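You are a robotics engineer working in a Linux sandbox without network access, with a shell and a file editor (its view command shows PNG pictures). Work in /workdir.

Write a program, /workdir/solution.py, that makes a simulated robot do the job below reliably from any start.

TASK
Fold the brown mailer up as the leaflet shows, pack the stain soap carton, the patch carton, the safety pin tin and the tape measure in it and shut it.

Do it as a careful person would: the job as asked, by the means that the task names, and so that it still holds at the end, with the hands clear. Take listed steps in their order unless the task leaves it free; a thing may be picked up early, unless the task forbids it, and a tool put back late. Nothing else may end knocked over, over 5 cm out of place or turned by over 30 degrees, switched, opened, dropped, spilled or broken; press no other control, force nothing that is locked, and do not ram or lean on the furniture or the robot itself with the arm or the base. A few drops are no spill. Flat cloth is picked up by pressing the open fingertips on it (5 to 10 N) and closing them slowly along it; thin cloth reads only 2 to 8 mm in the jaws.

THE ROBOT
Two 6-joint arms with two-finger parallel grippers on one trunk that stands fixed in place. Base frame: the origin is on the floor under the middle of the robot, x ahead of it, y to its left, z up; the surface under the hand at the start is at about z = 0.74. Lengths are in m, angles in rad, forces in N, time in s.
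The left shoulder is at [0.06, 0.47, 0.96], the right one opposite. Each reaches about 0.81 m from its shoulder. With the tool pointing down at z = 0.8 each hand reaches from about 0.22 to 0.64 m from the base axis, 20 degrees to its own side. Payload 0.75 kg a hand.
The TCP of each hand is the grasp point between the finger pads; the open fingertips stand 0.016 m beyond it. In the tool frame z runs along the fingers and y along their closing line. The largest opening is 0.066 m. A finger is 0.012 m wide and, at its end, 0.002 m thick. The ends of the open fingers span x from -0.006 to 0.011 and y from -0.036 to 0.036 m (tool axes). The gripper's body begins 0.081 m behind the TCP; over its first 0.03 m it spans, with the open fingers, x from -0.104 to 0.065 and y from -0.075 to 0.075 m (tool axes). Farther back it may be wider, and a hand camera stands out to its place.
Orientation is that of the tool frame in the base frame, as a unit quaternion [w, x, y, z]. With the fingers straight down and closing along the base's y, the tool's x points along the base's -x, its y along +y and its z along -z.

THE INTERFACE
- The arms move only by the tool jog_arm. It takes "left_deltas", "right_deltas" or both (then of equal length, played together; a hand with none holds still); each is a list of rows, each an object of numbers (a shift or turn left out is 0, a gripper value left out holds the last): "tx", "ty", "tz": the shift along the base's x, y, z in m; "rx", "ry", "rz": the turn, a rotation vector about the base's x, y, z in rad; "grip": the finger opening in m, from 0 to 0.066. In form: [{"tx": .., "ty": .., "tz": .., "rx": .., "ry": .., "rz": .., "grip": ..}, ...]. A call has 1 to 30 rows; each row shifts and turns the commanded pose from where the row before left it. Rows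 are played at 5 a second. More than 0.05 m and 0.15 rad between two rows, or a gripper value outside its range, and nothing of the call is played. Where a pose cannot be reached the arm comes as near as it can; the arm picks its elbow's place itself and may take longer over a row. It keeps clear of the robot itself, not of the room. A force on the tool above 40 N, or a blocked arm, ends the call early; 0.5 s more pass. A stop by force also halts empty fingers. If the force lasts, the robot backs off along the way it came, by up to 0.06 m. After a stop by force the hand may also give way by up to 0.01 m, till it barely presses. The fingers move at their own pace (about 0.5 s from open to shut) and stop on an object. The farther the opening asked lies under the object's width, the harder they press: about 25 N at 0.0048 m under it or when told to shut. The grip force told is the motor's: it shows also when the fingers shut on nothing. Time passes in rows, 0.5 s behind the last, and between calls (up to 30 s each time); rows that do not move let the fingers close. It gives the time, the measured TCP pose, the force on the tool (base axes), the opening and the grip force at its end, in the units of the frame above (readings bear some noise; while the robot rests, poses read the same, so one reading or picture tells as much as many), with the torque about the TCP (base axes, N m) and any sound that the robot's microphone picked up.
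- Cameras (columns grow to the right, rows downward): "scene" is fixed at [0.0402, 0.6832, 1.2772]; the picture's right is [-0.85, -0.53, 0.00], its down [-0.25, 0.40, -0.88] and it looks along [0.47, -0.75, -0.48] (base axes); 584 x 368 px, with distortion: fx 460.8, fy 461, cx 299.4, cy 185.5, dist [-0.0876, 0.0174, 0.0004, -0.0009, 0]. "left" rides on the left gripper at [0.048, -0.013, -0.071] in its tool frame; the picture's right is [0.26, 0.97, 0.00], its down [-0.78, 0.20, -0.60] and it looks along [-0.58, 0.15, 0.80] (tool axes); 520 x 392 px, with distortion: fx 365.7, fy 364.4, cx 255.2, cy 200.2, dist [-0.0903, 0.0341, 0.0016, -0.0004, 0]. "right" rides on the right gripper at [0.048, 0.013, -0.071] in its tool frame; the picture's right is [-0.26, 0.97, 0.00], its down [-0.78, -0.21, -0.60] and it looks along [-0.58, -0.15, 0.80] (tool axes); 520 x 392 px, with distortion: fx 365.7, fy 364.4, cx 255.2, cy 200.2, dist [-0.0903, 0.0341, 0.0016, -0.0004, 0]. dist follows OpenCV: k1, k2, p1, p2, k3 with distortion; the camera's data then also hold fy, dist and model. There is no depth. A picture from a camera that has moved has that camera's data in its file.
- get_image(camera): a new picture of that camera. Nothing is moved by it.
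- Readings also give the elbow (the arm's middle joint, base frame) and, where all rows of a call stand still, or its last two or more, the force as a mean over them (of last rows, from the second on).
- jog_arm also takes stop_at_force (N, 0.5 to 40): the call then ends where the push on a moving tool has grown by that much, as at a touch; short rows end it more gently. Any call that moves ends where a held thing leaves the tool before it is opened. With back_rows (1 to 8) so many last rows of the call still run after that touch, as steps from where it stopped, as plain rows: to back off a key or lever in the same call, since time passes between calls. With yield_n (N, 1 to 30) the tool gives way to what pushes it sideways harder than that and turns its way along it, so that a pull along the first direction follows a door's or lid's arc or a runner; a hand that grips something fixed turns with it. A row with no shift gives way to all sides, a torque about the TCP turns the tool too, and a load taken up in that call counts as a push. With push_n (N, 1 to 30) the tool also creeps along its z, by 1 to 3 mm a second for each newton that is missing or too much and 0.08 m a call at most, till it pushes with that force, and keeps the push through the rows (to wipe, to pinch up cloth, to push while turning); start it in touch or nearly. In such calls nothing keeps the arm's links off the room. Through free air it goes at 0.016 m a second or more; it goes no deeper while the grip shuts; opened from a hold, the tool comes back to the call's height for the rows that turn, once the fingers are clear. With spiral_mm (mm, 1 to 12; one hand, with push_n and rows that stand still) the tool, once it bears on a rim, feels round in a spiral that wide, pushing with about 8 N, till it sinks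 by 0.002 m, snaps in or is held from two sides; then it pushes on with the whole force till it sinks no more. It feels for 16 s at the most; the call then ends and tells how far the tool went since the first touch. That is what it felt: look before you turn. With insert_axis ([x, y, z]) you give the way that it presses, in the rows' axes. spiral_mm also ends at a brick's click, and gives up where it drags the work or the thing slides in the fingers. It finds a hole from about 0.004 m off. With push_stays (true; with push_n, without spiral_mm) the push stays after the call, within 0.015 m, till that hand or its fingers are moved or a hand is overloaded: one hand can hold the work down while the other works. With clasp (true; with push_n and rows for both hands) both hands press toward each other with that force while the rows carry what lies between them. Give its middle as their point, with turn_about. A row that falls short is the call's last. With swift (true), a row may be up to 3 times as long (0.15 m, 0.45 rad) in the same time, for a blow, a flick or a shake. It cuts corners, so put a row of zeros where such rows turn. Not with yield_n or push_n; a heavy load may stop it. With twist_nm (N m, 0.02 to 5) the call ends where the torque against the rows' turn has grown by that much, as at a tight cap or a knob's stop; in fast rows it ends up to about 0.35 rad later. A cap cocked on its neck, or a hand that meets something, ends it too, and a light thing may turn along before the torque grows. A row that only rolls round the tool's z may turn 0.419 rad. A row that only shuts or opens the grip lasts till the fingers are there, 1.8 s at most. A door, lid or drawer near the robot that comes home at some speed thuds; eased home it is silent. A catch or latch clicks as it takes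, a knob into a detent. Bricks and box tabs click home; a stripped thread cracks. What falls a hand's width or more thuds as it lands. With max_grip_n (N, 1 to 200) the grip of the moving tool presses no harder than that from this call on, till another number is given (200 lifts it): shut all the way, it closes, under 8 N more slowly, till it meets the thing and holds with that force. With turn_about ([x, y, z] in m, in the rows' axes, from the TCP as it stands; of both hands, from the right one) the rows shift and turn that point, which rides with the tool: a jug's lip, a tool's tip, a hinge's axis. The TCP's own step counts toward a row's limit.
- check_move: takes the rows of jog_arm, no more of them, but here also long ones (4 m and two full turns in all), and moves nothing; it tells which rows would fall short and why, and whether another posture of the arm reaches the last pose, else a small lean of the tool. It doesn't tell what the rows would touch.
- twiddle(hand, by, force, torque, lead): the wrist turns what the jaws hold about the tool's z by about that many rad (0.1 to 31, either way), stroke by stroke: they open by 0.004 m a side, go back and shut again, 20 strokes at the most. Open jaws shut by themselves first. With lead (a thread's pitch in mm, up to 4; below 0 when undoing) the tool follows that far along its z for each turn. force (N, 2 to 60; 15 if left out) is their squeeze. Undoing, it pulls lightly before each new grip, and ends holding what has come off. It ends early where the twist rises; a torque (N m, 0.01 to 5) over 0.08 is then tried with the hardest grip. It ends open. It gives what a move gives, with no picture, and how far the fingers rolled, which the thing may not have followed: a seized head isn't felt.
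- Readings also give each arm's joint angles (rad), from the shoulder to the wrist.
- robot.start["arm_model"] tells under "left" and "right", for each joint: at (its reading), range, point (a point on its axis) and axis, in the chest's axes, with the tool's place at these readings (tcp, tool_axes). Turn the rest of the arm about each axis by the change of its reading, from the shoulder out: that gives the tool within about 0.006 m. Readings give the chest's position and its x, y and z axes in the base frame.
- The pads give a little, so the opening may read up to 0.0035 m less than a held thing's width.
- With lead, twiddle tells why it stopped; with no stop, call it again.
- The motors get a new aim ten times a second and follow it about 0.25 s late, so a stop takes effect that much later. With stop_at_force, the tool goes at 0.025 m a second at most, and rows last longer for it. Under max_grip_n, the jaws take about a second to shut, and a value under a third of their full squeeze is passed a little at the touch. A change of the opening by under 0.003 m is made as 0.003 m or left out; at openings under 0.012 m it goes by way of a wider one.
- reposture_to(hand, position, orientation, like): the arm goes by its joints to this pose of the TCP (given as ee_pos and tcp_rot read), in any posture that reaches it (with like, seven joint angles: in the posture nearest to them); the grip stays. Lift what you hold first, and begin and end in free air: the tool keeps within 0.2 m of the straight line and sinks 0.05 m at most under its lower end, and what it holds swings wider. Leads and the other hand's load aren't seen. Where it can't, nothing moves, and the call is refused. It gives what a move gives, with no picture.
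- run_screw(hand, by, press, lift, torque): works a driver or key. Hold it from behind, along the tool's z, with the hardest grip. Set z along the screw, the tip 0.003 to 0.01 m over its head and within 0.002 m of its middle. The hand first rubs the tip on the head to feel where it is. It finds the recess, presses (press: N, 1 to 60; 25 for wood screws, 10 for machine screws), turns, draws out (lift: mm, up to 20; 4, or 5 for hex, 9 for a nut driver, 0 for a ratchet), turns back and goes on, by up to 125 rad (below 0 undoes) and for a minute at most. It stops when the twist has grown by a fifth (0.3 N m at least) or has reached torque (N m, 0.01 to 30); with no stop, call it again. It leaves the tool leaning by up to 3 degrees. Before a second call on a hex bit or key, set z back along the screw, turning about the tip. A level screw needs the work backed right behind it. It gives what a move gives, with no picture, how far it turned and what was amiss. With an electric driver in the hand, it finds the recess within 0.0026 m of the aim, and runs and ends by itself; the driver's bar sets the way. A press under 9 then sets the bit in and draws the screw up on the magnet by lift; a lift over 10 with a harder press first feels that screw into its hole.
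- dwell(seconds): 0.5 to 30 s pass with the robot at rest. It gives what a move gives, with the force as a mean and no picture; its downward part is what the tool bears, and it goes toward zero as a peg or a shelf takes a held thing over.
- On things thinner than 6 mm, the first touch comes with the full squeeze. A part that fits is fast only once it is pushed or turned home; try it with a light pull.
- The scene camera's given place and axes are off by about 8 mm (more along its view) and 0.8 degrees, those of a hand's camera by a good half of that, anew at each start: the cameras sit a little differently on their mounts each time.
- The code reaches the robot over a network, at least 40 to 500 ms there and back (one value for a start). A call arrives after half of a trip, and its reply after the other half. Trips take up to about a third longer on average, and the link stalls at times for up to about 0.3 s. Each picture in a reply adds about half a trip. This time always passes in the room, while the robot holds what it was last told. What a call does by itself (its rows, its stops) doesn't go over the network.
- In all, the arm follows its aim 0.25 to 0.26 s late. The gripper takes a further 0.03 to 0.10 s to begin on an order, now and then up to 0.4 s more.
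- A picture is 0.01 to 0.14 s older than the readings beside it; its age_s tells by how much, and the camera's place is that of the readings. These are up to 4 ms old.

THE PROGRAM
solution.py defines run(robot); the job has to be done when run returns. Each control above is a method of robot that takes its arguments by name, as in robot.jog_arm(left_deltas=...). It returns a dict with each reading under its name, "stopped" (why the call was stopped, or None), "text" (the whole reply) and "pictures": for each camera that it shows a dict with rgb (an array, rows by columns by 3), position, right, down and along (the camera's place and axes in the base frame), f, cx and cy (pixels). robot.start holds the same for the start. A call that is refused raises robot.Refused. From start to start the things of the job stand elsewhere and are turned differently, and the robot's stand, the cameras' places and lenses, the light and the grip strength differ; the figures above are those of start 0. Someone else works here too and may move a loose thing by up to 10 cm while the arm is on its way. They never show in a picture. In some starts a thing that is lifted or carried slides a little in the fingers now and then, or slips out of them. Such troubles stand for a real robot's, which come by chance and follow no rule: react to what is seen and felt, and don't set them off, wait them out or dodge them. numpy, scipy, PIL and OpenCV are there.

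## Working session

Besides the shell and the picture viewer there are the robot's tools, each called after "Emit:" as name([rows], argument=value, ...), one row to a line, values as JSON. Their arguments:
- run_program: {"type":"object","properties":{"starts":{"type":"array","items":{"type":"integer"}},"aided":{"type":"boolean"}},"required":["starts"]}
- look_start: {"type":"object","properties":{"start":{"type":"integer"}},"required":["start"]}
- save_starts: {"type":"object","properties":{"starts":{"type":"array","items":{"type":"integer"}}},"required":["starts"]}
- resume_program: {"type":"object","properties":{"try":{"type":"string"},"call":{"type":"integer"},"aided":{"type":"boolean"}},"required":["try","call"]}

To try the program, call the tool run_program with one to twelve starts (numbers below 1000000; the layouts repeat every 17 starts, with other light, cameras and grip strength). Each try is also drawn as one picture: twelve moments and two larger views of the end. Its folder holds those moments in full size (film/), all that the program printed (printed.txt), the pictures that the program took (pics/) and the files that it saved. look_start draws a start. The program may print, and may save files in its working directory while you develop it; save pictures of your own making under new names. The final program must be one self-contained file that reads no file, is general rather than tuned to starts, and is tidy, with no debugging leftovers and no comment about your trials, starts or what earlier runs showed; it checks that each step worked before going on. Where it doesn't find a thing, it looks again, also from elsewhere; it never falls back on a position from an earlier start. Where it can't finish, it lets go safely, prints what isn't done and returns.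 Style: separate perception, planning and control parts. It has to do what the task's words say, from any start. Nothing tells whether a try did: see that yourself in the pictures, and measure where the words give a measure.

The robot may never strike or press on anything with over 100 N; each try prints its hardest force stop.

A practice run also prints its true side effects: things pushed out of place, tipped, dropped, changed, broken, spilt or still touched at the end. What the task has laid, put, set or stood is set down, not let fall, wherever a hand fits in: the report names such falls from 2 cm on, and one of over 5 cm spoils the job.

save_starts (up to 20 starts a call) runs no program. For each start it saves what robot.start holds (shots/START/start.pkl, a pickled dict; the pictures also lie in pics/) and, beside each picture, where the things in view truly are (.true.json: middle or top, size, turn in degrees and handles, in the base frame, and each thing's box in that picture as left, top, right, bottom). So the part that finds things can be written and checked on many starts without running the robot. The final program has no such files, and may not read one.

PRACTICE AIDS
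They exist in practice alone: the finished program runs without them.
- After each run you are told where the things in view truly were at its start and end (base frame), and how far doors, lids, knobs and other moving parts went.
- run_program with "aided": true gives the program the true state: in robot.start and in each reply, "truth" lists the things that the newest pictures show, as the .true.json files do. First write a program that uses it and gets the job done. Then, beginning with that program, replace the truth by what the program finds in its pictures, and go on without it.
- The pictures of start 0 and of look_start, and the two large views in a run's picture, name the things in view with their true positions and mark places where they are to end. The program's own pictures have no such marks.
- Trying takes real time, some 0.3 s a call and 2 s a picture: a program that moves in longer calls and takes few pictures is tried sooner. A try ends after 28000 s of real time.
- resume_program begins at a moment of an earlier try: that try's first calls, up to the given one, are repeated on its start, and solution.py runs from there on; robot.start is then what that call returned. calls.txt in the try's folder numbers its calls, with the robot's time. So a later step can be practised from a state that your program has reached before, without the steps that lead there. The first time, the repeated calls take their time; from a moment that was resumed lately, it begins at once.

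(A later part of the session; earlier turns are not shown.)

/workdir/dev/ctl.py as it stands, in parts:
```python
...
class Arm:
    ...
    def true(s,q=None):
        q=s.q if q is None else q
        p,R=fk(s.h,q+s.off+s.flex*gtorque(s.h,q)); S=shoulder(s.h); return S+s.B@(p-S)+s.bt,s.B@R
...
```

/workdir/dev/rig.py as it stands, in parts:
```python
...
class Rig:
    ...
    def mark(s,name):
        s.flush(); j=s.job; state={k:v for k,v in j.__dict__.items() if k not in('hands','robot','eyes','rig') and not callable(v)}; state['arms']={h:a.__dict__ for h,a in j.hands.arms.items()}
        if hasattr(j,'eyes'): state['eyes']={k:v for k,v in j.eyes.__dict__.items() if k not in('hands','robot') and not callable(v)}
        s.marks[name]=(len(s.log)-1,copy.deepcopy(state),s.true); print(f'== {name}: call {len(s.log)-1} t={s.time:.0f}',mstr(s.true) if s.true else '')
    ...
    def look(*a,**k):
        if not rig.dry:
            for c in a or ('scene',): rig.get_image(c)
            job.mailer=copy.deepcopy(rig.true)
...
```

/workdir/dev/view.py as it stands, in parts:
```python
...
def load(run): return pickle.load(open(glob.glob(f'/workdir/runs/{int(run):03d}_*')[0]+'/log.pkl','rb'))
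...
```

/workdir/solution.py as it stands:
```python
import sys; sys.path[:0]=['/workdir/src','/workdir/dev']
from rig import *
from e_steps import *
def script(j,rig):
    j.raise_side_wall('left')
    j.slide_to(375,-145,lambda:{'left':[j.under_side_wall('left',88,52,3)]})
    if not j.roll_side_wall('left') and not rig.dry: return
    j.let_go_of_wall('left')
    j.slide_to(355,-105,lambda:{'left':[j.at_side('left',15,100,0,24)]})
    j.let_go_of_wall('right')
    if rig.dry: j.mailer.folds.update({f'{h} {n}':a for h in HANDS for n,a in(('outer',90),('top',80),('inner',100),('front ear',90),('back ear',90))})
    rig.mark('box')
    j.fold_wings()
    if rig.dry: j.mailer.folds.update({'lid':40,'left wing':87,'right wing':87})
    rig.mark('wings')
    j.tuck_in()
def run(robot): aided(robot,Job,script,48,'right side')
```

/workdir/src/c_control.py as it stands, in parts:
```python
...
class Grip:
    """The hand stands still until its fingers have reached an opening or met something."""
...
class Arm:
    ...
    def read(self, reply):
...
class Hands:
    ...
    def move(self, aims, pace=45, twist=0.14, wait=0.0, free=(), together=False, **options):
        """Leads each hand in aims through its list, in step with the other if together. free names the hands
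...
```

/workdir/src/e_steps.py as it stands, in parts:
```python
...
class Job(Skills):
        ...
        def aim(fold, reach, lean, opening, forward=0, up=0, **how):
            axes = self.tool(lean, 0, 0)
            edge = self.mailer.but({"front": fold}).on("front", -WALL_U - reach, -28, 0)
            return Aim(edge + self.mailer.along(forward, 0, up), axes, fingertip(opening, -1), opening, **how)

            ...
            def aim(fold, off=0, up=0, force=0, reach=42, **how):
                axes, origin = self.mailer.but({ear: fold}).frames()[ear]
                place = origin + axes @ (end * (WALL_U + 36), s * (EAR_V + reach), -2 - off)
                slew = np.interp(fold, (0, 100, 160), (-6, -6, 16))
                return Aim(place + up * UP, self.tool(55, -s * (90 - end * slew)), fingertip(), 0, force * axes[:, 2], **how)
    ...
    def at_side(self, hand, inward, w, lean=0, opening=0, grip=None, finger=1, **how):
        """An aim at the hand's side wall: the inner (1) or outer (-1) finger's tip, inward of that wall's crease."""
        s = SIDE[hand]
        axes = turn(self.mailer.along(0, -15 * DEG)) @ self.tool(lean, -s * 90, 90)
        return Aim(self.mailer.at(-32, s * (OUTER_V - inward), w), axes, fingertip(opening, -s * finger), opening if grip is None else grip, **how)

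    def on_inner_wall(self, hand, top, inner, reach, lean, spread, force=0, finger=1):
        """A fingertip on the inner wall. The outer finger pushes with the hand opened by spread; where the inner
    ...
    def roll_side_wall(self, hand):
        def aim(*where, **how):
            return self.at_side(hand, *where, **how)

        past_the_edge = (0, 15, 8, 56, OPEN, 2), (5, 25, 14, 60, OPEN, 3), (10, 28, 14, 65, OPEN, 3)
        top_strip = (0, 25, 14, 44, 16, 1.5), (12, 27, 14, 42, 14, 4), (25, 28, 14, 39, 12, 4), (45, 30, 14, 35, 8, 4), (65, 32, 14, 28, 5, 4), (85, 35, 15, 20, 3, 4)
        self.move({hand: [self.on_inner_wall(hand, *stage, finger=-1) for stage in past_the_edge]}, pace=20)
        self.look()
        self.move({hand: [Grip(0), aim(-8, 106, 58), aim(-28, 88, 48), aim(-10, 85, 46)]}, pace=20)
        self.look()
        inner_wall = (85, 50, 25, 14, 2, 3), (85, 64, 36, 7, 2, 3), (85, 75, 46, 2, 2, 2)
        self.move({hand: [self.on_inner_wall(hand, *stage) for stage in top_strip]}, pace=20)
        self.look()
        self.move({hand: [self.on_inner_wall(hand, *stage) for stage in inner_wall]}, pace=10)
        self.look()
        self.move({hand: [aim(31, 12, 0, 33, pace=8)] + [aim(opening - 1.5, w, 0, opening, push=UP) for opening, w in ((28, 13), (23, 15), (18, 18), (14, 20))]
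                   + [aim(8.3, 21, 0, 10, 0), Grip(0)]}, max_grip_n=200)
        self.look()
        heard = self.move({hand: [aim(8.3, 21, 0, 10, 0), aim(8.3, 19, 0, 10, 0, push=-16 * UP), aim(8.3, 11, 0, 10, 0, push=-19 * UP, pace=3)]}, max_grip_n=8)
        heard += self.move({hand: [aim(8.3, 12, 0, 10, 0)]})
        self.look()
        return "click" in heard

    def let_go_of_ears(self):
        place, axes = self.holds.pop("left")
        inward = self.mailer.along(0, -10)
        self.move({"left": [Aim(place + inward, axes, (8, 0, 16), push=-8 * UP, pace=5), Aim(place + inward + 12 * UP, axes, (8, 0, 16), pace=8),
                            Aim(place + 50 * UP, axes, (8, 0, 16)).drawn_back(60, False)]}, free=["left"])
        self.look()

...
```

```bash
cd /workdir && cat dev/rig.py dev/view.py dev/dry.py && ls runs | tail -8 && ls runs/053_start0 && cat runs/053_start0/printed.txt | cut -c1-260
```

```text
import sys; sys.path[:0]=['/workdir/src','/workdir/dev']
from view import *
import copy,traceback
def errors0(start=0):
    X=pickle.load(open(f'/workdir/dev/X_{start}.pkl','rb'))
    return {h:np.r_[x['off'],x['bt']*1e3,x['br'],x['flex']] for h,x in X.items()}
class Dry:
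    def __init__(s): s.start=pickle.load(open('/workdir/shots/0/start.pkl','rb')); s.time=0
    def jog_arm(s,**k):
        s.time+=0.9+0.2*max(len(v) for n,v in k.items() if 'deltas' in n); r={'text':'','stopped':None,'time':s.time}
        for h,a in s.job.hands.arms.items():
            p,R=a.chain.pose(a.goal); q=a.goal; x,y,z,w=Rotation.from_matrix(R).as_quat(); g=[w_['grip'] for w_ in k.get(h+'_deltas',[]) if 'grip' in w_]
            r.update({h+'_ee_pos':p/1e3,h+'_tcp_rot':[w,x,y,z],h+'_joint angles':[q[0],q[1],0,*q[2:]],h+'_wrist_force':-a.push,h+'_opening':g[-1] if g else a.opening/1e3,h+'_grasp_force':0,h+'_moment':[0,0,0]})
        return r
    def get_image(s,camera): return {}
TRACE={h:[] for h in HANDS}
_rows_to=Arm.rows_to
def rows_to(a,place,axes,grip):
    r=_rows_to(a,place,axes,grip)
    if grip is not None: a.asked=grip
    TRACE[a.hand]+=[(*a.pose(a.goal),max(getattr(a,'asked',66),3))]*len(r); return r
Arm.rows_to=rows_to
def swept(m,job,k,transit):
    n=max(len(v) for q,v in k.items() if 'deltas' in q); worst={}; T={}
    for h in HANDS: T[h]=TRACE[h][:n]; del TRACE[h][:n]
    for i in range(n):
        poses={h:T[h][min(i,len(T[h])-1)] if T[h] else (*job.hands[h].pose(),job.hands[h].opening) for h in HANDS}
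        for c,d in clearance(m,poses,4).items():
            if ('fing' in c and d>-3 and c.split('~')[1] not in('beam','hand')) or (not transit and 'fing' in c and c.split('~')[1] not in('beam','hand')): continue
            if c not in worst or d<worst[c][0]: worst[c]=(d,i)
    return ' '.join(f'{c}:{d:.0f}@{i}' for c,(d,i) in worst.items())
class Rig:
    """logging proxy for the robot"""
    def __init__(s,robot):
        s.robot=robot; s.start=robot.start; s.Refused=getattr(robot,'Refused',Exception); s.log=[{}]; s.true=None; s.marks={}; s.dry=isinstance(robot,Dry); s.shown=None; s.quiet=False; s.pending=None; s.time=0; s.items={}
    def bind(s,job,run=None,mark=None,start=0):
        s.job=job; s.robot.job=job if s.dry else None
        if start is not None:
            for h,e in errors0(start).items(): job.hands[h].errors=e
        if run:
            s.log=load(run); s.marks=s.log[0]['marks']; n,state,s.true=s.marks[mark]; s.log=s.log[:n+1]
            for k,v in copy.deepcopy(state).items():
                if k=='arms':
                    for h,a in v.items(): job.hands[h].__dict__.update(a)
                elif k=='eyes': job.eyes.__dict__.update(v)
                else: setattr(job,k,v)
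            s.shown=s.true
        s.take(s.start)
    def take(s,r):
        if 'truth' in r:
            s.true=true_mailer(r['truth'],s.true)
            for t in r['truth']:
                if 'mailer' not in t['name']: s.items[t['name']]=t
    def mark(s,name):
        s.flush(); j=s.job; state={k:v for k,v in j.__dict__.items() if k not in('hands','robot','eyes','rig') and not callable(v)}; state['arms']={h:a.__dict__ for h,a in j.hands.arms.items()}
        if hasattr(j,'eyes'): state['eyes']={k:v for k,v in j.eyes.__dict__.items() if k not in('hands','robot') and not callable(v)}
        s.marks[name]=(len(s.log)-1,copy.deepcopy(state),s.true); print(f'== {name}: call {len(s.log)-1} t={s.time:.0f}',mstr(s.true) if s.true else '')
    def flush(s):
        if s.pending is None: return
        r,k,goals,where=s.pending; s.pending=None; m=s.job.mailer if s.dry or s.true is None else s.true; e=s.log[-1]; out=[]
        for h,a in s.job.hands.arms.items(): a.read(r)
        e.update(mailer=copy.deepcopy(m),poses={h:(*a.pose(),a.opening) for h,a in s.job.hands.arms.items()},time=r['time'],text=r['text'],cmd={h:(a.command,a.goal.copy(),a.q.copy()) for h,a in s.job.hands.arms.items()},items=dict(s.items))
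        if m is None: return
        for h,a in s.job.hands.arms.items():
            if h+'_deltas' in k or (h in s.job.holds and np.linalg.norm(a.pose()[0]-a.pose(goals[h])[0])>5):
                p,R=a.pose(); g=a.pose(goals[h])[0]; f=lambda v:','.join('%.0f'%x for x in v)
                out.append(f'{h[0].upper()} {f(m.local(p+R@fingertip()))}'+('' if s.dry else f' e{f((p-g)@m.axes)} F{f(a.force@m.axes)}')+f' o{a.opening:.0f}'+(f' g{a.squeeze:.0f}' if 1<a.squeeze<20 else ''))
        snd=[l for l in r['text'].split('\n') if 'sound' in l or 'click' in l]
        if not s.quiet or r['stopped']: print(len(s.log)-1,where,' | '.join(out),'|',mstr(m,old=s.shown),s.sweep,*snd,(r['stopped'] or '')[:90]); s.shown=copy.deepcopy(m)
    clear=False
    def jog_arm(s,**k):
        s.sweep=swept(s.job.mailer,s.job,k,True) if s.dry else ''
        s.flush(); r=s.last=s.robot.jog_arm(**k); s.log.append({}); s.take(r); s.time=r["time"]
        fr=[f.name for f in traceback.extract_stack() if f.name not in('move','jog_arm')][-1]
        s.pending=(r,k,{h:a.goal.copy() for h,a in s.job.hands.arms.items()},fr[:10]); s.flush(); return r
    def get_image(s,camera):
        r=s.robot.get_image(camera=camera); s.take(r); s.log.append(dict(s.log[-1],picture=r.get('pictures',{}).get(camera),camera=camera,q={h:a.q.copy() for h,a in s.job.hands.arms.items()},belief=copy.deepcopy(getattr(s.job,'mailer',None)))); return r
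    def save(s):
        s.flush(); s.log[0]={'marks':s.marks}; pickle.dump(s.log,open('/tmp/dry.pkl' if s.dry else 'log.pkl','wb'))
def aided(robot,Job,script,run=None,mark=None,clear=False):
    rig=Rig(robot); job=Job(rig); rig.clear=clear or rig.dry
    if rig.dry and not run: rig.true=Mailer(346.2,-150.9,-13.88)
    rig.bind(job,run,mark); job.rig=rig
    if not run: job.mailer=copy.deepcopy(rig.true)
    def look(*a,**k):
        if not rig.dry:
            for c in a or ('scene',): rig.get_image(c)
            job.mailer=copy.deepcopy(rig.true)
    job.look=look
    try: script(job,rig)
    except Exception: print(traceback.format_exc()[-900:])
    finally: rig.save()
import sys; sys.path[:0]=['/workdir/src','/workdir/dev']
from c_control import *
from scipy.spatial import ConvexHull
from scipy.optimize import least_squares
import pickle,glob,functools
np.set_printoptions(precision=1,suppress=True,linewidth=160)
NAMES={'front wall':'front','back wall':'back','lid':'lid','tuck flap':'tuck'}
for s_ in HANDS:
    for a_,b_ in(('front ear','front ear'),('back ear','back ear'),('outer wall','outer'),('wall top','top'),('inner wall','inner'),('lid wing','wing')): NAMES[f'{s_} {a_}']=f'{s_} {b_}'
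def short(n): return n[0].upper() if ' ' not in n else ''.join(w[0] for w in n.split())
CEN={n:np.r_[(p[3].min(0)+p[3].max(0))/2,1.5] for n,p in PANELS.items()}
def true_mailer(truth,old=None):
    folds=dict(old.folds) if old else {}; piv={}; x0=None; tilt=0
    for t in truth:
        if t['name']=='brown mailer': x0=np.array([t['centre'][0]*1e3,t['centre'][1]*1e3,t['yaw']+90]); tilt=t['tilt']
        elif t['name'][13:] in NAMES: n=NAMES[t['name'][13:]]; folds[n]=t['now']; piv[n]=(np.array(t['pivot'])*1e3,np.array(t['axis']),np.array(t['centre'])*1e3)
    wt=1
    if x0 is None:
        if not old: return None
        x0=np.r_[old.origin[:2],old.yaw]; wt=0.02
    miss=set()
    for n in piv:
        p=PANELS[n][0]
        while p!='base':
            if p not in piv: miss.add(p)
            p=PANELS[p][0]
    miss=sorted(miss); f0=np.array([folds.get(n,0) for n in miss])
    def make(x): return Mailer(*x[:3],folds|dict(zip(miss,x[3:])))
    def fun(x):
        F=make(x).frames(); r=list((x[:3]-x0)*wt)+list((x[3:]-f0)*0.04)
        for n,(p,a,c) in piv.items():
            R,o=F[n]; d=p-o-R@PANELS[n][1]; ax=R@PANELS[n][2]
            r+=list(d-ax*(d@ax))+list(np.cross(ax,a)*50)+list(0.7*(c-o-R@CEN[n]))
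        return np.array(r)
    m=make(least_squares(fun,np.r_[x0,f0],max_nfev=10).x); m.tilt=tilt; m.listed=set(piv)|set(miss); return m
def mstr(m,keys=None,old=None):
    s=''
    if old is None or np.abs(m.origin-old.origin).max()>0.9 or abs(m.yaw-old.yaw)>0.4: s='@%.0f,%.0f,%.1f '%(*m.origin[:2],m.yaw)
    if getattr(m,'tilt',0): s+=f'tilt{m.tilt} '
    return s+' '.join(f'{short(k)}={v:.0f}' for k,v in m.folds.items() if abs(v-(old.folds[k] if old else 0))>0.9)
def bx(x,y,z): return np.array([(a,b,c) for a in x for b in y for c in z],float)
@functools.lru_cache(200)
def parts(op):
    h=op/2; out={}
    for s in(-1,1): out['fing%+d'%s]=np.array([(x,s*(h+y),z) for z,xs,ys in((16,(-1.7,8),(0,2)),(-50,(-26,23),(5,29)),(-75,(-17,17),(4,31))) for x in xs for y in ys])
    out['rail']=bx((-17,17),(-75,75),(-78,-100)); out['body']=bx((-35,25),(-37,37),(-81,-155))
    out['d405']=bx((-104,-58),(-22,22),(-85,-130)); out['mount']=bx((-60,-30),(-22,22),(-110,-145))
    out['cam']=bx((17,62),(-22,22),(-66,-86)); out['wrist']=bx((-25,25),(-30,30),(-155,-230))
    return {k:(v,ConvexHull(v).equations) for k,v in out.items()}
def poly_samples(P,step=5):
    e=[a+(b-a)*t for a,b in zip(P,np.roll(P,-1,0)) for t in np.linspace(0,1,max(2,int(np.linalg.norm(b-a)/2.5)))]
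    g=np.stack(np.meshgrid(np.arange(P[:,0].min(),P[:,0].max(),step),np.arange(P[:,1].min(),P[:,1].max(),step)),-1).reshape(-1,2)
    g=[p for p in g if cv2.pointPolygonTest(P.astype('f4'),tuple(map(float,p)),False)>0]
    return np.c_[np.array(e+g),np.full(len(e)+len(g),1.5)]
SAMP={n:poly_samples(p[3]) for n,p in PANELS.items()}
BEAM=np.array([(x,y,z) for x,z in [(180,z) for z in range(790,834,6)]+[(x,833) for x in range(60,180,10)] for y in range(-600,600,6)],float)
def hullpts(V):
    H=ConvexHull(V); return np.array([V[a]+(V[b]-V[a])*t for s in H.simplices for a,b in zip(s,np.roll(s,1)) for t in np.linspace(0,1,6)])
@functools.lru_cache(200)
def gpts(op): return np.vstack([hullpts(v) for v,_ in parts(op).values()])
def clearance(m,poses,lim=6):
    F=m.frames(); W={short(n) if n!='base' else 'base':SAMP[n]@F[n][0].T+F[n][1] for n in PANELS}; out={}
    for h,(p,R,op) in poses.items():
        T=dict(W,beam=BEAM); op=round(op)
        if h=='left' and 'right' in poses: p2,R2,o2=poses['right']; T['hand']=gpts(round(o2))@R2.T+p2
        for k,(V,E) in parts(op).items():
            z=(V@R.T+p)[:,2].min()-TABLE
            if z<lim and 'fing' not in k: out[f'{h[0]}.{k}~table']=z
        for n,P in T.items():
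            Q=(P-p)@R; Q=Q[np.linalg.norm(Q-[0,0,-100],axis=1)<190]
            if len(Q):
                for k,(V,E) in parts(op).items():
                    d=(Q@E[:,:3].T+E[:,3]).max(1).min()-(1.5 if n in W else 0)
                    if d<(lim if n in W else 3*lim): out[f'{h[0]}.{k}~{n}']=d
    return out
def cstr(c): return ' '.join(f'{k}:{v:.0f}' for k,v in c.items())
def draw(m,poses,az,el,size=(440,380),scale=0.85,centre=None,items=()):
    fw=-np.array([cos(el)*cos(az),cos(el)*sin(az),sin(el)]); rt=unit(np.cross(fw,UP)) if el<89 else np.array([-sin(az),cos(az),0]); dn=np.cross(fw,rt); A=np.array([rt,dn,fw])
    c=m.at(0,0,70) if centre is None else centre; im=np.full((size[1],size[0],3),235,'u1'); zb=np.full(im.shape[:2],1e9,'f4'); yy,xx=np.mgrid[:size[1],:size[0]]
    def face(P,col,edge=True):
        q=(P-c)@A.T*scale+[size[0]/2,size[1]/2,0]; n=np.cross(q,np.roll(q,-1,0)).sum(0)
        if abs(n[2])<1e-3: return
        mk=np.zeros(im.shape[:2],'u1'); pts=np.round(q[:,:2]*8).astype('i4'); cv2.fillPoly(mk,[pts],1,shift=3)
        if edge: cv2.polylines(mk,[pts],True,2,1,shift=3)
        i=np.nonzero(mk); z=np.clip(q[0,2]-(n[0]*(i[1]-q[0,0])+n[1]*(i[0]-q[0,1]))/n[2],q[:,2].min(),q[:,2].max()); k=z<zb[i]+0.3; i=(i[0][k],i[1][k]); zb[i]=z[k]
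        sh=0.55+0.45*abs(unit(n)@unit([0.3,0.6,0.7])); im[i]=np.where((mk[i]==2)[:,None],np.array(col)*0.35,np.array(col)*sh)
    def solid(V,col):
        H=ConvexHull(V)
        for s in H.simplices: face(V[s],col,False)
    solid(bx((100,180),(-600,600),(790,833)),(150,150,150))
    for n,(R,o) in m.frames().items():
        for w,col in((0,(200,140,70)),(3,(240,200,130))): face(np.c_[PANELS[n][3],np.full(len(PANELS[n][3]),w)]@R.T+o,col)
    for V in items: solid(V,(90,200,90))
    for h,(p,R,op) in poses.items():
        for k,(V,E) in parts(round(op)).items(): solid(V@R.T+p,(np.array((90,120,230) if h=='left' else (230,90,90))*(1 if 'fing' in k else 0.8)))
    return im
def sheet(states,views=((180+20,25),(-90,8)),cols=4,out='/tmp/m.png',**k):
    T=[]
    for lab,m,poses in states:
        for az,el in views:
            im=draw(m,poses,az,el,**k); cv2.putText(im,lab[:60],(4,14),0,0.42,(0,0,0),1); T.append(im)
    T+=[T[0]*0]*(-len(T)%cols); cv2.imwrite(out,np.vstack([np.hstack(T[i:i+cols]) for i in range(0,len(T),cols)])[...,::-1])
def load(run): return pickle.load(open(glob.glob(f'/workdir/runs/{int(run):03d}_*')[0]+'/log.pkl','rb'))
if __name__=='__main__':
    L=load(sys.argv[1]); calls=[int(a) for a in sys.argv[2].split(',')]; views=eval(sys.argv[3]) if len(sys.argv)>3 else((200,25),(-90,8))
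    st=[(f'{i} '+mstr(L[i]['mailer']).split(' ',1)[1],L[i]['mailer'],L[i]['poses']) for i in calls]
    for i in calls: print(i,cstr(clearance(L[i]['mailer'],L[i]['poses'])))
    sheet(st,views,cols=3 if len(views) in(1,3) else 4,size=(400,340),scale=float(sys.argv[4]) if len(sys.argv)>4 else 0.8)
import sys; sys.path[:0]=['/workdir','/workdir/dev']
from rig import *
import solution
solution.run(Dry())
if len(sys.argv)>1:
    L=pickle.load(open('/tmp/dry.pkl','rb')); views=eval(sys.argv[2]) if len(sys.argv)>2 else((200,30),(-80,10))
    sheet([(f'{i}',L[i]['mailer'],L[i]['poses']) for i in map(int,sys.argv[1].split(','))],views,cols=4,size=(380,320),scale=0.7)
046_start0
047_start0
048_start0
049_start0
050_start0
051_start0
052_start0
053_start0
calls.txt
film
film.png
log.pkl
pics
printed.txt
solution.py
99 raise_side L -37,212,22 e-1,0,-0 F-2,2,2 o66 | lo=1  
100 raise_side L -37,96,87 e4,2,3 F-2,6,3 o66 | @388,-255,-0.6 tilt2 F=86 B=86 lbe=88 lo=76 lt=1  
102 slide_to L -39,90,84 e-0,-1,0 F4,-3,-3 o66 | R -32,-99,13 e2,-3,1 F-3,-6,7 o9 | @376,-149,0.7 tilt1 lfe=89 lbe=89 lo=82 lt=-0 li=18  
104 roll_side_ L -43,81,112 e-1,0,-0 F-1,1,3 o66 | @377,-149,0.0 lfe=90 lo=90 lt=6 li=25  
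106 roll_side_ L -34,114,85 e-1,1,0 F-2,4,3 o0 g18 | lo=78 lt=3 li=24  
108 roll_side_ L -31,96,57 e0,1,2 F-1,2,6 o28 g2 | lbe=89 lo=88 lt=68 li=46  
110 roll_side_ L -31,92,27 e1,-0,5 F-1,6,4 o28 g1 | lt=98 li=56  
112 roll_side_ L -31,96,23 e1,-1,2 F4,-7,-2 o18 | @377,-144,-0.4 tilt1 lt=81  
114 roll_side_ L -31,95,13 e-1,-2,2 F2,-5,18 o19 g9 | @375,-141,-0.3 lt=79  
115 roll_side_ L -31,95,13 e-2,-1,1 F0,-4,-1 o19 g9 |   
```

```bash
cd /workdir && for r in 044 046 047 048; do echo "--- $r"; grep -E "roll_side|script|click" runs/${r}_start0/printed.txt | cut -c1-200 | head -24; done; python3 - <<'E'
import sys; sys.path[:0]=['src','dev']
from view import *
import json
L=load(48)
for i in (90,92,94,96,98):
    m=L[i]['mailer']; print(i,{k:round(v,1) for k,v in m.folds.items() if 'right' in k})
t=json.load(open(glob.glob('shots/0/*scene*.true.json')[0])) if glob.glob('shots/0/*scene*.true.json') else None
print(glob.glob('shots/0/*'))
E
```

```text
--- 044
82 script R -2,-185,71 e-1,-2,-2 F-1,1,-2 o40 |   
86 roll_side_ R -33,-96,53 e-2,-1,-1 F-2,-1,2 o27 g1 | @381,-206,0.0 F=87 B=86 lfe=74 lbe=74 lo=1 rfe=90 rbe=89 ro=89 rt=90 ri=40  
88 roll_side_ R -33,-92,23 e-1,1,2 F-2,-1,4 o28 | rt=98 ri=60  
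90 roll_side_ R -33,-100,16 e1,-0,3 F1,1,-0 o9 | @382,-206,0.6 ro=90 rt=70 ri=110  
92 roll_side_ R -30,-99,75 e2,0,3 F0,-1,2 o3 | rt=70  
94 roll_side_ R -32,-101,79 e0,-1,-1 F-1,-0,-3 o3 |   
104 roll_side_ L -31,97,55 e0,1,1 F-3,4,9 o28 | lfe=90 lbe=90 lo=90 lt=77 li=46  
106 roll_side_ L -32,92,19 e-2,2,-2 F-3,4,3 o28 | @384,-146,-0.3 F=85 B=85 lt=89 li=70  
108 roll_side_ L -33,100,13 e-0,0,0 F4,-7,0 o9 g13 | lt=70 li=110  
110 roll_side_ L -34,103,67 e-2,3,-5 F-2,1,2 o3 |   
112 roll_side_ L -34,101,76 e-1,1,-4 F-0,-1,-2 o3 |   
--- 046
114 script L -33,100,19 e-1,-0,-3 F-1,1,4 o8 | li=110  
116 script L -33,100,18 e-1,-0,-4 F4,-5,15 o8 |   
118 script L -36,100,8 e-6,3,-14 F2,-3,7 o15 g1 | @383,-141,0.1 li=108  
120 script L -32,97,70 e-1,-1,-2 F-0,1,2 o4 | li=107  
122 script L -32,98,67 e-0,0,-0 F2,-2,17 o4 |   
124 script L -34,98,82 e-2,0,-3 F1,-2,-2 o4 |   
125 script R -30,-99,27 e1,3,1 F0,-2,2 o9 g12 | @383,-140,-0.3 rt=70 ri=110  
127 script R -31,-99,26 e2,1,4 F-3,-3,17 o9 g12 | rt=78 ri=103  
129 script R -31,-99,17 e1,1,3 F-1,-1,20 o9 g12 | F=87 B=88 lfe=85 lo=50 lt=47 li=65 rt=80 ri=100  heard: click, click 
131 script R -31,-99,12 e1,1,2 F2,-1,21 o9 g12 |   
133 script R -22,-101,14 e-1,0,0 F0,-2,-3 o30 | @375,-139,-2.0   
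--- 047
82 script R -1,-185,72 e-0,-2,-1 F-1,1,-2 o40 |   
86 roll_side_ R -33,-95,53 e-3,-1,-1 F-3,-1,2 o28 g1 | @381,-206,0.0 F=87 B=86 lfe=74 lbe=74 lo=1 rfe=90 rbe=90 ro=90 rt=88 ri=39  
88 roll_side_ R -33,-92,23 e-1,1,1 F-2,-1,4 o28 | ro=89 rt=98 ri=60  
90 roll_side_ R -33,-92,23 e1,6,2 F3,5,-3 o25 g6 | @382,-208,0.6 tilt2 lfe=73 lbe=73 lo=2 ri=64  
92 roll_side_ R -31,-91,15 e-3,1,4 F-6,0,32 o25 g7 | @380,-216,-0.2 F=91 B=91 lfe=62 lbe=61 lo=1 rt=95 ri=67  
93 roll_side_ R -31,-92,16 e-2,0,4 F-3,1,7 o25 g7 |   
104 roll_side_ L -22,98,57 e9,3,3 F-1,4,7 o26 | F=90 lfe=64  
106 roll_side_ L -27,99,20 e5,5,-2 F-2,7,2 o27 | lfe=24  
108 roll_side_ L -30,100,22 e2,0,1 F2,-4,-2 o1 | lfe=32  
110 roll_side_ L -33,108,2 e-1,8,-9 F-3,5,17 o1 | F=84 lfe=2  
111 roll_side_ L -30,106,5 e2,6,-7 F-0,2,-1 o1 | lfe=8  
130 tuck_in R -19,-24,153 e6,1,7 F1,-1,10 o42 | @290,-213,-2.5 tilt17 B=71 L=23 T=31 lo=3 ro=89 rt=84 ri=96 rw=51  heard: click, click 
--- 048
82 script R -2,-185,71 e-1,-2,-2 F-1,1,-2 o40 |   
86 roll_side_ R -32,-95,53 e-2,-1,-1 F-3,-1,2 o28 g1 | @381,-206,0.0 F=87 B=86 lfe=74 lbe=74 lo=1 rfe=90 rbe=90 ro=89 rt=88 ri=39  
88 roll_side_ R -33,-92,23 e-1,1,1 F-2,-1,3 o28 | rt=98 ri=60  
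90 roll_side_ R -33,-99,23 e1,0,2 F2,3,-3 o9 | @382,-206,0.6 tilt2 ro=90 rt=71 ri=110  
92 roll_side_ R -32,-99,13 e-2,-1,2 F-4,-0,23 o9 g7 | @381,-208,-0.0 F=88 B=88 lfe=72 lbe=71 rt=80 ri=100  heard: click, click 
93 roll_side_ R -32,-99,13 e-2,-1,1 F-2,-1,0 o9 g6 |   
104 roll_side_ L -31,101,46 e-0,6,-8 F-3,4,1 o27 | lt=1  
106 roll_side_ L -30,98,20 e2,5,-2 F-3,6,2 o30 |   
108 roll_side_ L -31,100,19 e1,1,-2 F3,-7,-0 o2 | @376,-144,0.1 lfe=90  
110 roll_side_ L -32,101,9 e-0,2,-2 F1,-2,17 o3 g7 | lfe=88  
111 roll_side_ L -32,101,10 e-0,2,-2 F-2,2,1 o3 g7 | @376,-142,0.2   
90 {'right front ear': 89.6, 'right back ear': 89.6, 'right outer': 89.9, 'right top': 70.6, 'right inner': 109.5, 'right wing': -1.5}
92 {'right front ear': 89.6, 'right back ear': 89.6, 'right outer': 89.9, 'right top': 80.3, 'right inner': 100.1, 'right wing': -1.5}
94 {'right front ear': 89.6, 'right back ear': 89.6, 'right outer': 89.8, 'right top': 80.3, 'right inner': 100.1, 'right wing': -1.5}
96 {'right front ear': 89.6, 'right back ear': 89.6, 'right outer': 89.7, 'right top': 80.3, 'right inner': 100.1, 'right wing': -1.5}
98 {'right front ear': 89.6, 'right back ear': 89.6, 'right outer': 89.7, 'right top': 80.3, 'right inner': 100.1, 'right wing': -1.5}
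['shots/0/start.pkl', 'shots/0/pics']
```

```bash
cd /workdir && python3 - <<'E'
s=open('src/e_steps.py').read()
a=s.index('        inner_wall = (85, 50, 25, 14, 2, 3)'); b=s.index('    def let_go_of_ears')
s=s[:a]+'''        inner_wall = (85, 50, 25, 14, 2, 3), (85, 62, 36, 7, 2, 3), (85, 70, 46, 2, 2, 3)
        self.move({hand: [self.on_inner_wall(hand, *stage) for stage in top_strip]}, pace=20)
        self.move({hand: [self.on_inner_wall(hand, *stage) for stage in inner_wall] + [aim(30, 10, 0, 33, pace=6, push=-2 * UP)]}, pace=10, wait=0.2)
        self.look()
        self.rig.mark(hand + " straddled")
        return self.latch_side_wall(hand)

    def latch_side_wall(self, hand):
        """A low pinch draws the inner wall's foot over the floor to its slots. Lighter fingers that slide down pull the tabs in."""
        def pinch(w, force=0, **how):
            return self.at_side(hand, 8.3, w, 0, 10, 0, push=-force * UP, **how)

        self.move({hand: [self.at_side(hand, opening - 1.5, w, -2, opening) for opening, w in ((27, 11), (22, 12), (17, 13), (13, 14))]
                   + [pinch(14), Grip(0)]}, max_grip_n=200)
        self.look()
        for attempt in range(3):
            heard = self.move({hand: [pinch(14), pinch(13, 16), pinch(7, 19, pace=3)]}, max_grip_n=8)
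            heard += self.move({hand: [pinch(10)]})
            self.look()
            if "click" in heard:
                return True
            self.move({hand: [self.at_side(hand, 13, 10, 0, 16), self.at_side(hand, 13, 20, 0, 16, pace=6), pinch(20), Grip(0)]}, max_grip_n=200)
        return False

'''+s[b:]
open('src/e_steps.py','w').write(s)
E
python3 dev/dry.py | cut -c1-220 | tail -32
```

```text
105 roll_side_ L -32,90,10 o33 |  r.fing-1~ro:-4@0 r.fing+1~ri:-4@0 l.fing+1~lfe:-4@8 
== left straddled: call 105 t=20 @387,-247,0.0 tilt1 F=88 B=88 L=4 lfe=76 lbe=74 lo=2 li=20 rfe=90 rbe=90 ro=90 rt=80 ri=100 rw=-2
106 latch_side L -32,100,14 o0 |  l.fing+1~lfe:-8@4 r.fing-1~ro:-4@0 r.fing+1~ri:-4@0 
107 latch_side L -32,100,7 o0 |  l.fing+1~lfe:-8@0 r.fing-1~ro:-4@0 r.fing+1~ri:-4@0 
108 latch_side L -32,100,10 o0 |  l.fing+1~lfe:-8@2 r.fing-1~ro:-4@0 r.fing+1~ri:-4@0 
109 latch_side L -32,100,20 o0 |  l.fing+1~lfe:-8@3 r.fing-1~ro:-4@0 r.fing+1~ri:-4@0 
110 latch_side L -32,100,7 o0 |  l.fing+1~lfe:-8@0 r.fing-1~ro:-4@0 r.fing+1~ri:-4@0 
111 latch_side L -32,100,10 o0 |  l.fing+1~lfe:-8@2 r.fing-1~ro:-4@0 r.fing+1~ri:-4@0 
112 latch_side L -32,100,20 o0 |  l.fing+1~lfe:-8@3 r.fing-1~ro:-4@0 r.fing+1~ri:-4@0 
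113 latch_side L -32,100,7 o0 |  l.fing+1~lfe:-8@0 r.fing-1~ro:-4@0 r.fing+1~ri:-4@0 
114 latch_side L -32,100,10 o0 |  l.fing+1~lfe:-8@2 r.fing-1~ro:-4@0 r.fing+1~ri:-4@0 
115 latch_side L -32,100,20 o0 |  l.fing+1~lfe:-8@3 r.fing-1~ro:-4@0 r.fing+1~ri:-4@0 
116 let_go_of_ L -32,100,100 o24 |  r.fing-1~ro:-4@0 r.fing+1~ri:-4@0 
117 slide_to L -32,100,100 o24 | R -32,-100,12 o0 | @355,-105,0.0  l.d405~T:1@0 r.fing+1~ro:-8@1 r.fing+1~rt:-11@1 r.fing+1~rfe:-11@1 r.fing+1~ri:-11@1 r.fing-1~ro:-3@2 
118 let_go_of_ R -32,-100,100 o24 |   
== box: call 118 t=44 @387,-247,0.0 tilt1 F=88 B=88 L=4 lfe=76 lbe=74 lo=2 li=20 rfe=90 rbe=90 ro=90 rt=80 ri=100 rw=-2
119 fold_wings L 66,125,156 o40 | R 66,-125,156 o40 | lfe=90 lbe=90 lo=90 lt=80 li=100  
120 fold_wings L 41,88,157 o0 | R 41,-88,157 o0 |  l.fing+1~lw:-6@6 r.fing-1~rw:-6@5 
121 fold_wings L -21,91,108 o0 | R -21,-91,108 o0 |   
== wings: call 121 t=56 @387,-247,0.0 tilt1 F=88 B=88 L=4 lfe=76 lbe=74 lo=2 li=20 rfe=90 rbe=90 ro=90 rt=80 ri=100 rw=-2
122 tuck_in L -39,105,182 o66 | L=40 lw=87 rw=87 r.fing-1~rw:-4@0 
123 tuck_in L -39,105,182 o66 |  r.fing-1~rw:-4@0 
124 tuck_in L -37,75,184 o0 |  r.fing-1~rw:-4@0 
125 tuck_in R -10,-28,170 o30 |   
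126 tuck_in R -10,-28,170 o60 |   
== tuck: call 126 t=77 @387,-247,0.0 tilt1 F=88 B=88 L=4 lfe=76 lbe=74 lo=2 li=20 rfe=90 rbe=90 ro=90 rt=80 ri=100 rw=-2
127 tuck_in L -47,75,162 o0 | R -24,-25,152 o55 |  r.fing+1~T:-9@9 r.fing-1~L:-3@3 
128 tuck_in L -38,75,142 o0 | R -19,-25,141 o42 |  r.fing+1~T:-13@2 r.fing-1~L:-4@5 r.cam~T:3@6 
129 tuck_in L -38,165,142 o10 | R -19,-25,140 o41 |  l.fing+1~lw:-3@0 r.fing-1~L:-3@0 r.fing+1~T:-6@0 r.cam~T:2@0 
130 tuck_in R -36,-25,101 o33 |  r.fing-1~L:-7@3 r.cam~T:-11@1 r.rail~T:-11@6 r.body~T:-6@4 r.fing-1~T:-13@4 
131 tuck_in R -43,-25,75 o35 |  r.rail~T:-12@0 r.rail~beam:10@3 
== tucked: call 131 t=88 @387,-247,0.0 tilt1 F=88 B=88 L=4 lfe=76 lbe=74 lo=2 li=20 rfe=90 rbe=90 ro=90 rt=80 ri=100 rw=-2
```

Emit:
resume_program(try="048_start0", call=98, aided=true)

```text
start 0: the program ran to its end; ended at 311 s after 45 calls; force stops 0; side effects: kit mailer flap is still touched; kit mailer left side is still touched; picture: runs/054_start0/film.png
truly, at the start (base frame, m): brown mailer middle [0.346, -0.151, 0.741], turned -104.0 degrees; stain soap carton middle [0.353, 0.232, 0.757], turned 0.0 degrees; brown mailer inside top [0.35, -0.152, 0.743], turned -104.0 degrees; patch carton middle [0.475, 0.148, 0.756], turned 0.0 degrees; safety pin tin middle [0.353, 0.148, 0.757], turned -90.0 degrees; tape measure middle [0.477, 0.232, 0.756], turned 0.0 degrees; brown mailer front wall middle [0.251, -0.127, 0.741], turned to 0.0 degrees (shut 90.0, open 0.0); brown mailer left outer wall middle [0.379, -0.02, 0.741], turned to 0.0 degrees (shut 90.0, open 0.0); brown mailer back wall middle [0.441, -0.174, 0.741], turned to -0.0 degrees (shut 90.0, open 0.0); brown mailer left front ear middle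 [0.283, -0.002, 0.741], turned to -0.0 degrees (shut 90.0, open 0.0); brown mailer left wall top middle [0.387, 0.014, 0.741], turned to 0.0 degrees (shut 90.0, open 0.0); brown mailer left back ear middle [0.471, -0.048, 0.741], turned to 0.0 degrees (shut 90.0, open 0.0); brown mailer left inner wall middle [0.395, 0.047, 0.741], turned to 0.0 degrees (shut 90.0, open 0.0); brown mailer right outer wall middle [0.314, -0.282, 0.741], turned to 0.0 degrees (shut 90.0, open 0.0); brown mailer right back ear middle [0.409, -0.3, 0.741], turned to 0.0 degrees (shut 90.0, open 0.0); brown mailer right wall top middle [0.305, -0.316, 0.741], turned to 0.0 degrees (shut 90.0, open 0.0)
truly, at the end (base frame, m): brown mailer middle [0.563, 0.11, 0.823], turned -77.0 degrees; stain soap carton middle [0.353, 0.237, 0.757], turned -1.0 degrees; patch carton middle [0.473, 0.162, 0.756], turned 5.0 degrees; safety pin tin middle [0.352, 0.153, 0.757], turned -90.0 degrees; tape measure middle [0.477, 0.236, 0.756], turned -1.0 degrees; brown mailer tuck flap middle [0.434, 0.065, 0.854], turned to 30.8 degrees (shut 90.0, open 0.0); brown mailer right lid wing middle [0.539, -0.003, 0.83], turned to 88.4 degrees (shut 90.0, open 0.0); brown mailer right wall top middle [0.548, -0.007, 0.826], turned to 80.2 degrees (shut 90.0, open 0.0); brown mailer left lid wing middle [0.5, 0.161, 0.906], turned to 88.9 degrees (shut 90.0, open 0.0); brown mailer right front ear middle [0.537, 0.011, 0.781], turned to 89.6 degrees (shut 90.0, open 0.0); brown mailer left wall top middle [0.506, 0.169, 0.908], turned to 81.4 degrees (shut 90.0, open 0.0); brown mailer right inner wall middle [0.564, 0.01, 0.806], turned to 99.1 degrees (shut 90.0, open 0.0); brown mailer right outer wall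 middle [0.567, 0.004, 0.802], turned to 89.6 degrees (shut 90.0, open 0.0); brown mailer front wall middle [0.492, 0.102, 0.805], turned to 89.4 degrees (shut 90.0, open 0.0); brown mailer lid middle [0.517, 0.069, 0.889], turned to 64.0 degrees (shut 90.0, open 0.0); brown mailer left outer wall middle [0.523, 0.187, 0.888], turned to 90.4 degrees (shut 90.0, open 0.0)
truly, parts that move: brown mailer front wall turns from 90 (shut) to 0 (open) degrees: 0 at the start, 0 to 89.4 on the way, 89.4 at the end; brown mailer left outer wall turns from 90 (shut) to 0 (open) degrees: 0 at the start, 0 to 90.4 on the way, 90.4 at the end; brown mailer back wall turns from 90 (shut) to 0 (open) degrees: -0 at the start, -0 to 91.2 on the way, 91.2 at the end; brown mailer left front ear turns from 90 (shut) to 0 (open) degrees: -0 at the start, -0 to 90 on the way, 89.5 at the end; brown mailer left wall top turns from 90 (shut) to 0 (open) degrees: 0 at the start, -0.1 to 98.1 on the way, 81.4 at the end; brown mailer left back ear turns from 90 (shut) to 0 (open) degrees: 0 at the start, 0 to 90 on the way, 89.6 at the end; brown mailer left inner wall turns from 90 (shut) to 0 (open) degrees: 0 at the start, 0 to 59 on the way, 59 at the end; brown mailer right outer wall turns from 90 (shut) to 0 (open) degrees: 0 at the start, 0 to 90.3 on the way, 89.6 at the end
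e-2,0,1 F-2,4,3 o0 g18 | lo=79 lt=3 li=24  
108 roll_side_ L -30,97,56 e1,2,1 F-2,3,5 o28 | lbe=89 lo=88 lt=73 li=44  
109 roll_side_ L -33,89,12 e-1,0,2 F-3,6,4 o32 g1 | lo=89 lt=98 li=59  
== left straddled: call 110 t=245 @378,-147,-0.1 F=87 B=87 L=4 lfe=90 lbe=90 lo=89 lt=98 li=59 rfe=90 rbe=90 ro=90 rt=80 ri=100 rw=-1
111 latch_side L -34,100,14 e-1,2,0 F4,-9,-3 o9 g17 | @378,-145,-0.3 lo=90 lt=70  
113 latch_side L -33,100,12 e-1,0,5 F1,-2,24 o9 g17 | lt=81  heard: click, click 
114 latch_side L -33,100,12 e-2,0,2 F1,-6,-3 o9 g17 | B=89  
116 let_go_of_ L -33,101,102 e-1,1,2 F0,0,-3 o24 |   
117 slide_to L -32,100,101 e1,-0,1 F4,-5,-2 o24 | R -32,-100,13 e0,0,1 F-2,-5,4 o8 | @356,-105,-0.0   
119 let_go_of_ R -31,-101,99 e-0,1,-1 F-0,-1,-2 o24 | @355,-104,-0.1 F=89 ri=99  
== box: call 119 t=258 @355,-104,-0.1 F=89 B=89 L=4 lfe=90 lbe=90 lo=90 lt=81 li=59 rfe=90 rbe=90 ro=90 rt=80 ri=99 rw=-1
120 fold_wings L 63,125,156 e-2,1,-0 F-4,3,-0 o40 | R 66,-126,158 e0,0,2 F0,-0,1 o40 |   
122 fold_wings L 42,88,157 e1,2,-1 F-4,8,-1 o2 | R 41,-88,158 e1,1,0 F-2,-3,2 o2 | @356,-103,0.1 tilt5 B=84 lw=96 rw=96  
124 fold_wings L -21,90,113 e2,-1,6 F1,-1,4 o2 | R -20,-91,113 e3,1,5 F2,1,5 o2 | @358,-102,0.6 F=90 B=91 L=39 lw=90 rw=91  
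== wings: call 125 t=271 @358,-102,0.6 F=90 B=91 L=39 lfe=90 lbe=90 lo=90 lt=81 li=59 lw=90 rfe=90 rbe=90 ro=90 rt=80 ri=99 rw=91
126 tuck_in L -129,210,143 e-83,98,-27 F0,0,2 o66 |   
127 tuck_in L -42,104,182 e-2,-1,1 F-3,3,3 o66 | lw=87  
129 tuck_in L -39,74,183 e1,0,-1 F-4,5,3 o2 | @359,-102,-0.4   
131 tuck_in R -18,-229,220 e-25,-207,55 F3,2,2 o30 | @358,-103,-0.2 L=39 T=1 rw=87  
132 tuck_in R -8,-25,172 e1,1,2 F7,3,-1 o60 |   
== tuck: call 133 t=294 @358,-104,-0.2 F=89 B=91 L=38 lfe=90 lbe=90 lo=90 lt=81 li=59 lw=87 rfe=90 rbe=90 ro=90 rt=80 ri=99 rw=87
134 tuck_in L -63,75,160 e-4,-1,-2 F-1,1,2 o2 | R -34,-23,151 e-1,0,-1 F4,4,-0 o56 | @368,-106,-1.7 tilt5 B=92 L=43 T=38  
136 tuck_in L -71,73,137 e-4,1,-5 F-4,2,0 o2 | R -45,-25,142 e-0,2,1 F3,2,2 o42 | @394,-107,-4.1 tilt9 L=48 T=75  
138 tuck_in L -84,81,144 e2,-0,2 F2,-1,-3 o10 | R -54,-105,141 e2,2,1 F-1,-2,0 o42 | @443,-31,-7.2 tilt14 F=83 B=94 T=44  
140 tuck_in R -65,-109,101 e14,-13,0 F1,-6,4 o34 | @486,42,-2.0 tilt35 F=89 B=87 L=62 T=42  
142 tuck_in R -70,-108,90 e39,-45,14 F-10,-23,20 o34 | @542,95,7.8 tilt47 L=64 T=31  
== tucked: call 143 t=310 @540,93,9.1 tilt47 F=89 B=88 L=64 T=31 lfe=90 lbe=90 lo=90 lt=81 li=59 lw=89 rfe=90 rbe=90 ro=90 rt=80 ri=99 rw=88
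```

```bash
cd /workdir && python3 dev/view.py 54 133,135,137,139 "((-90,3),(200,25))" 1.0
```

```text
133 l.fing-1~T:-2 l.fing+1~T:1
135 l.fing-1~T:-0 l.fing+1~T:-2 r.fing-1~L:0 r.fing+1~T:1
137 l.fing+1~T:1 r.fing-1~L:1
139 l.fing-1~T:2 l.fing+1~T:-3
```

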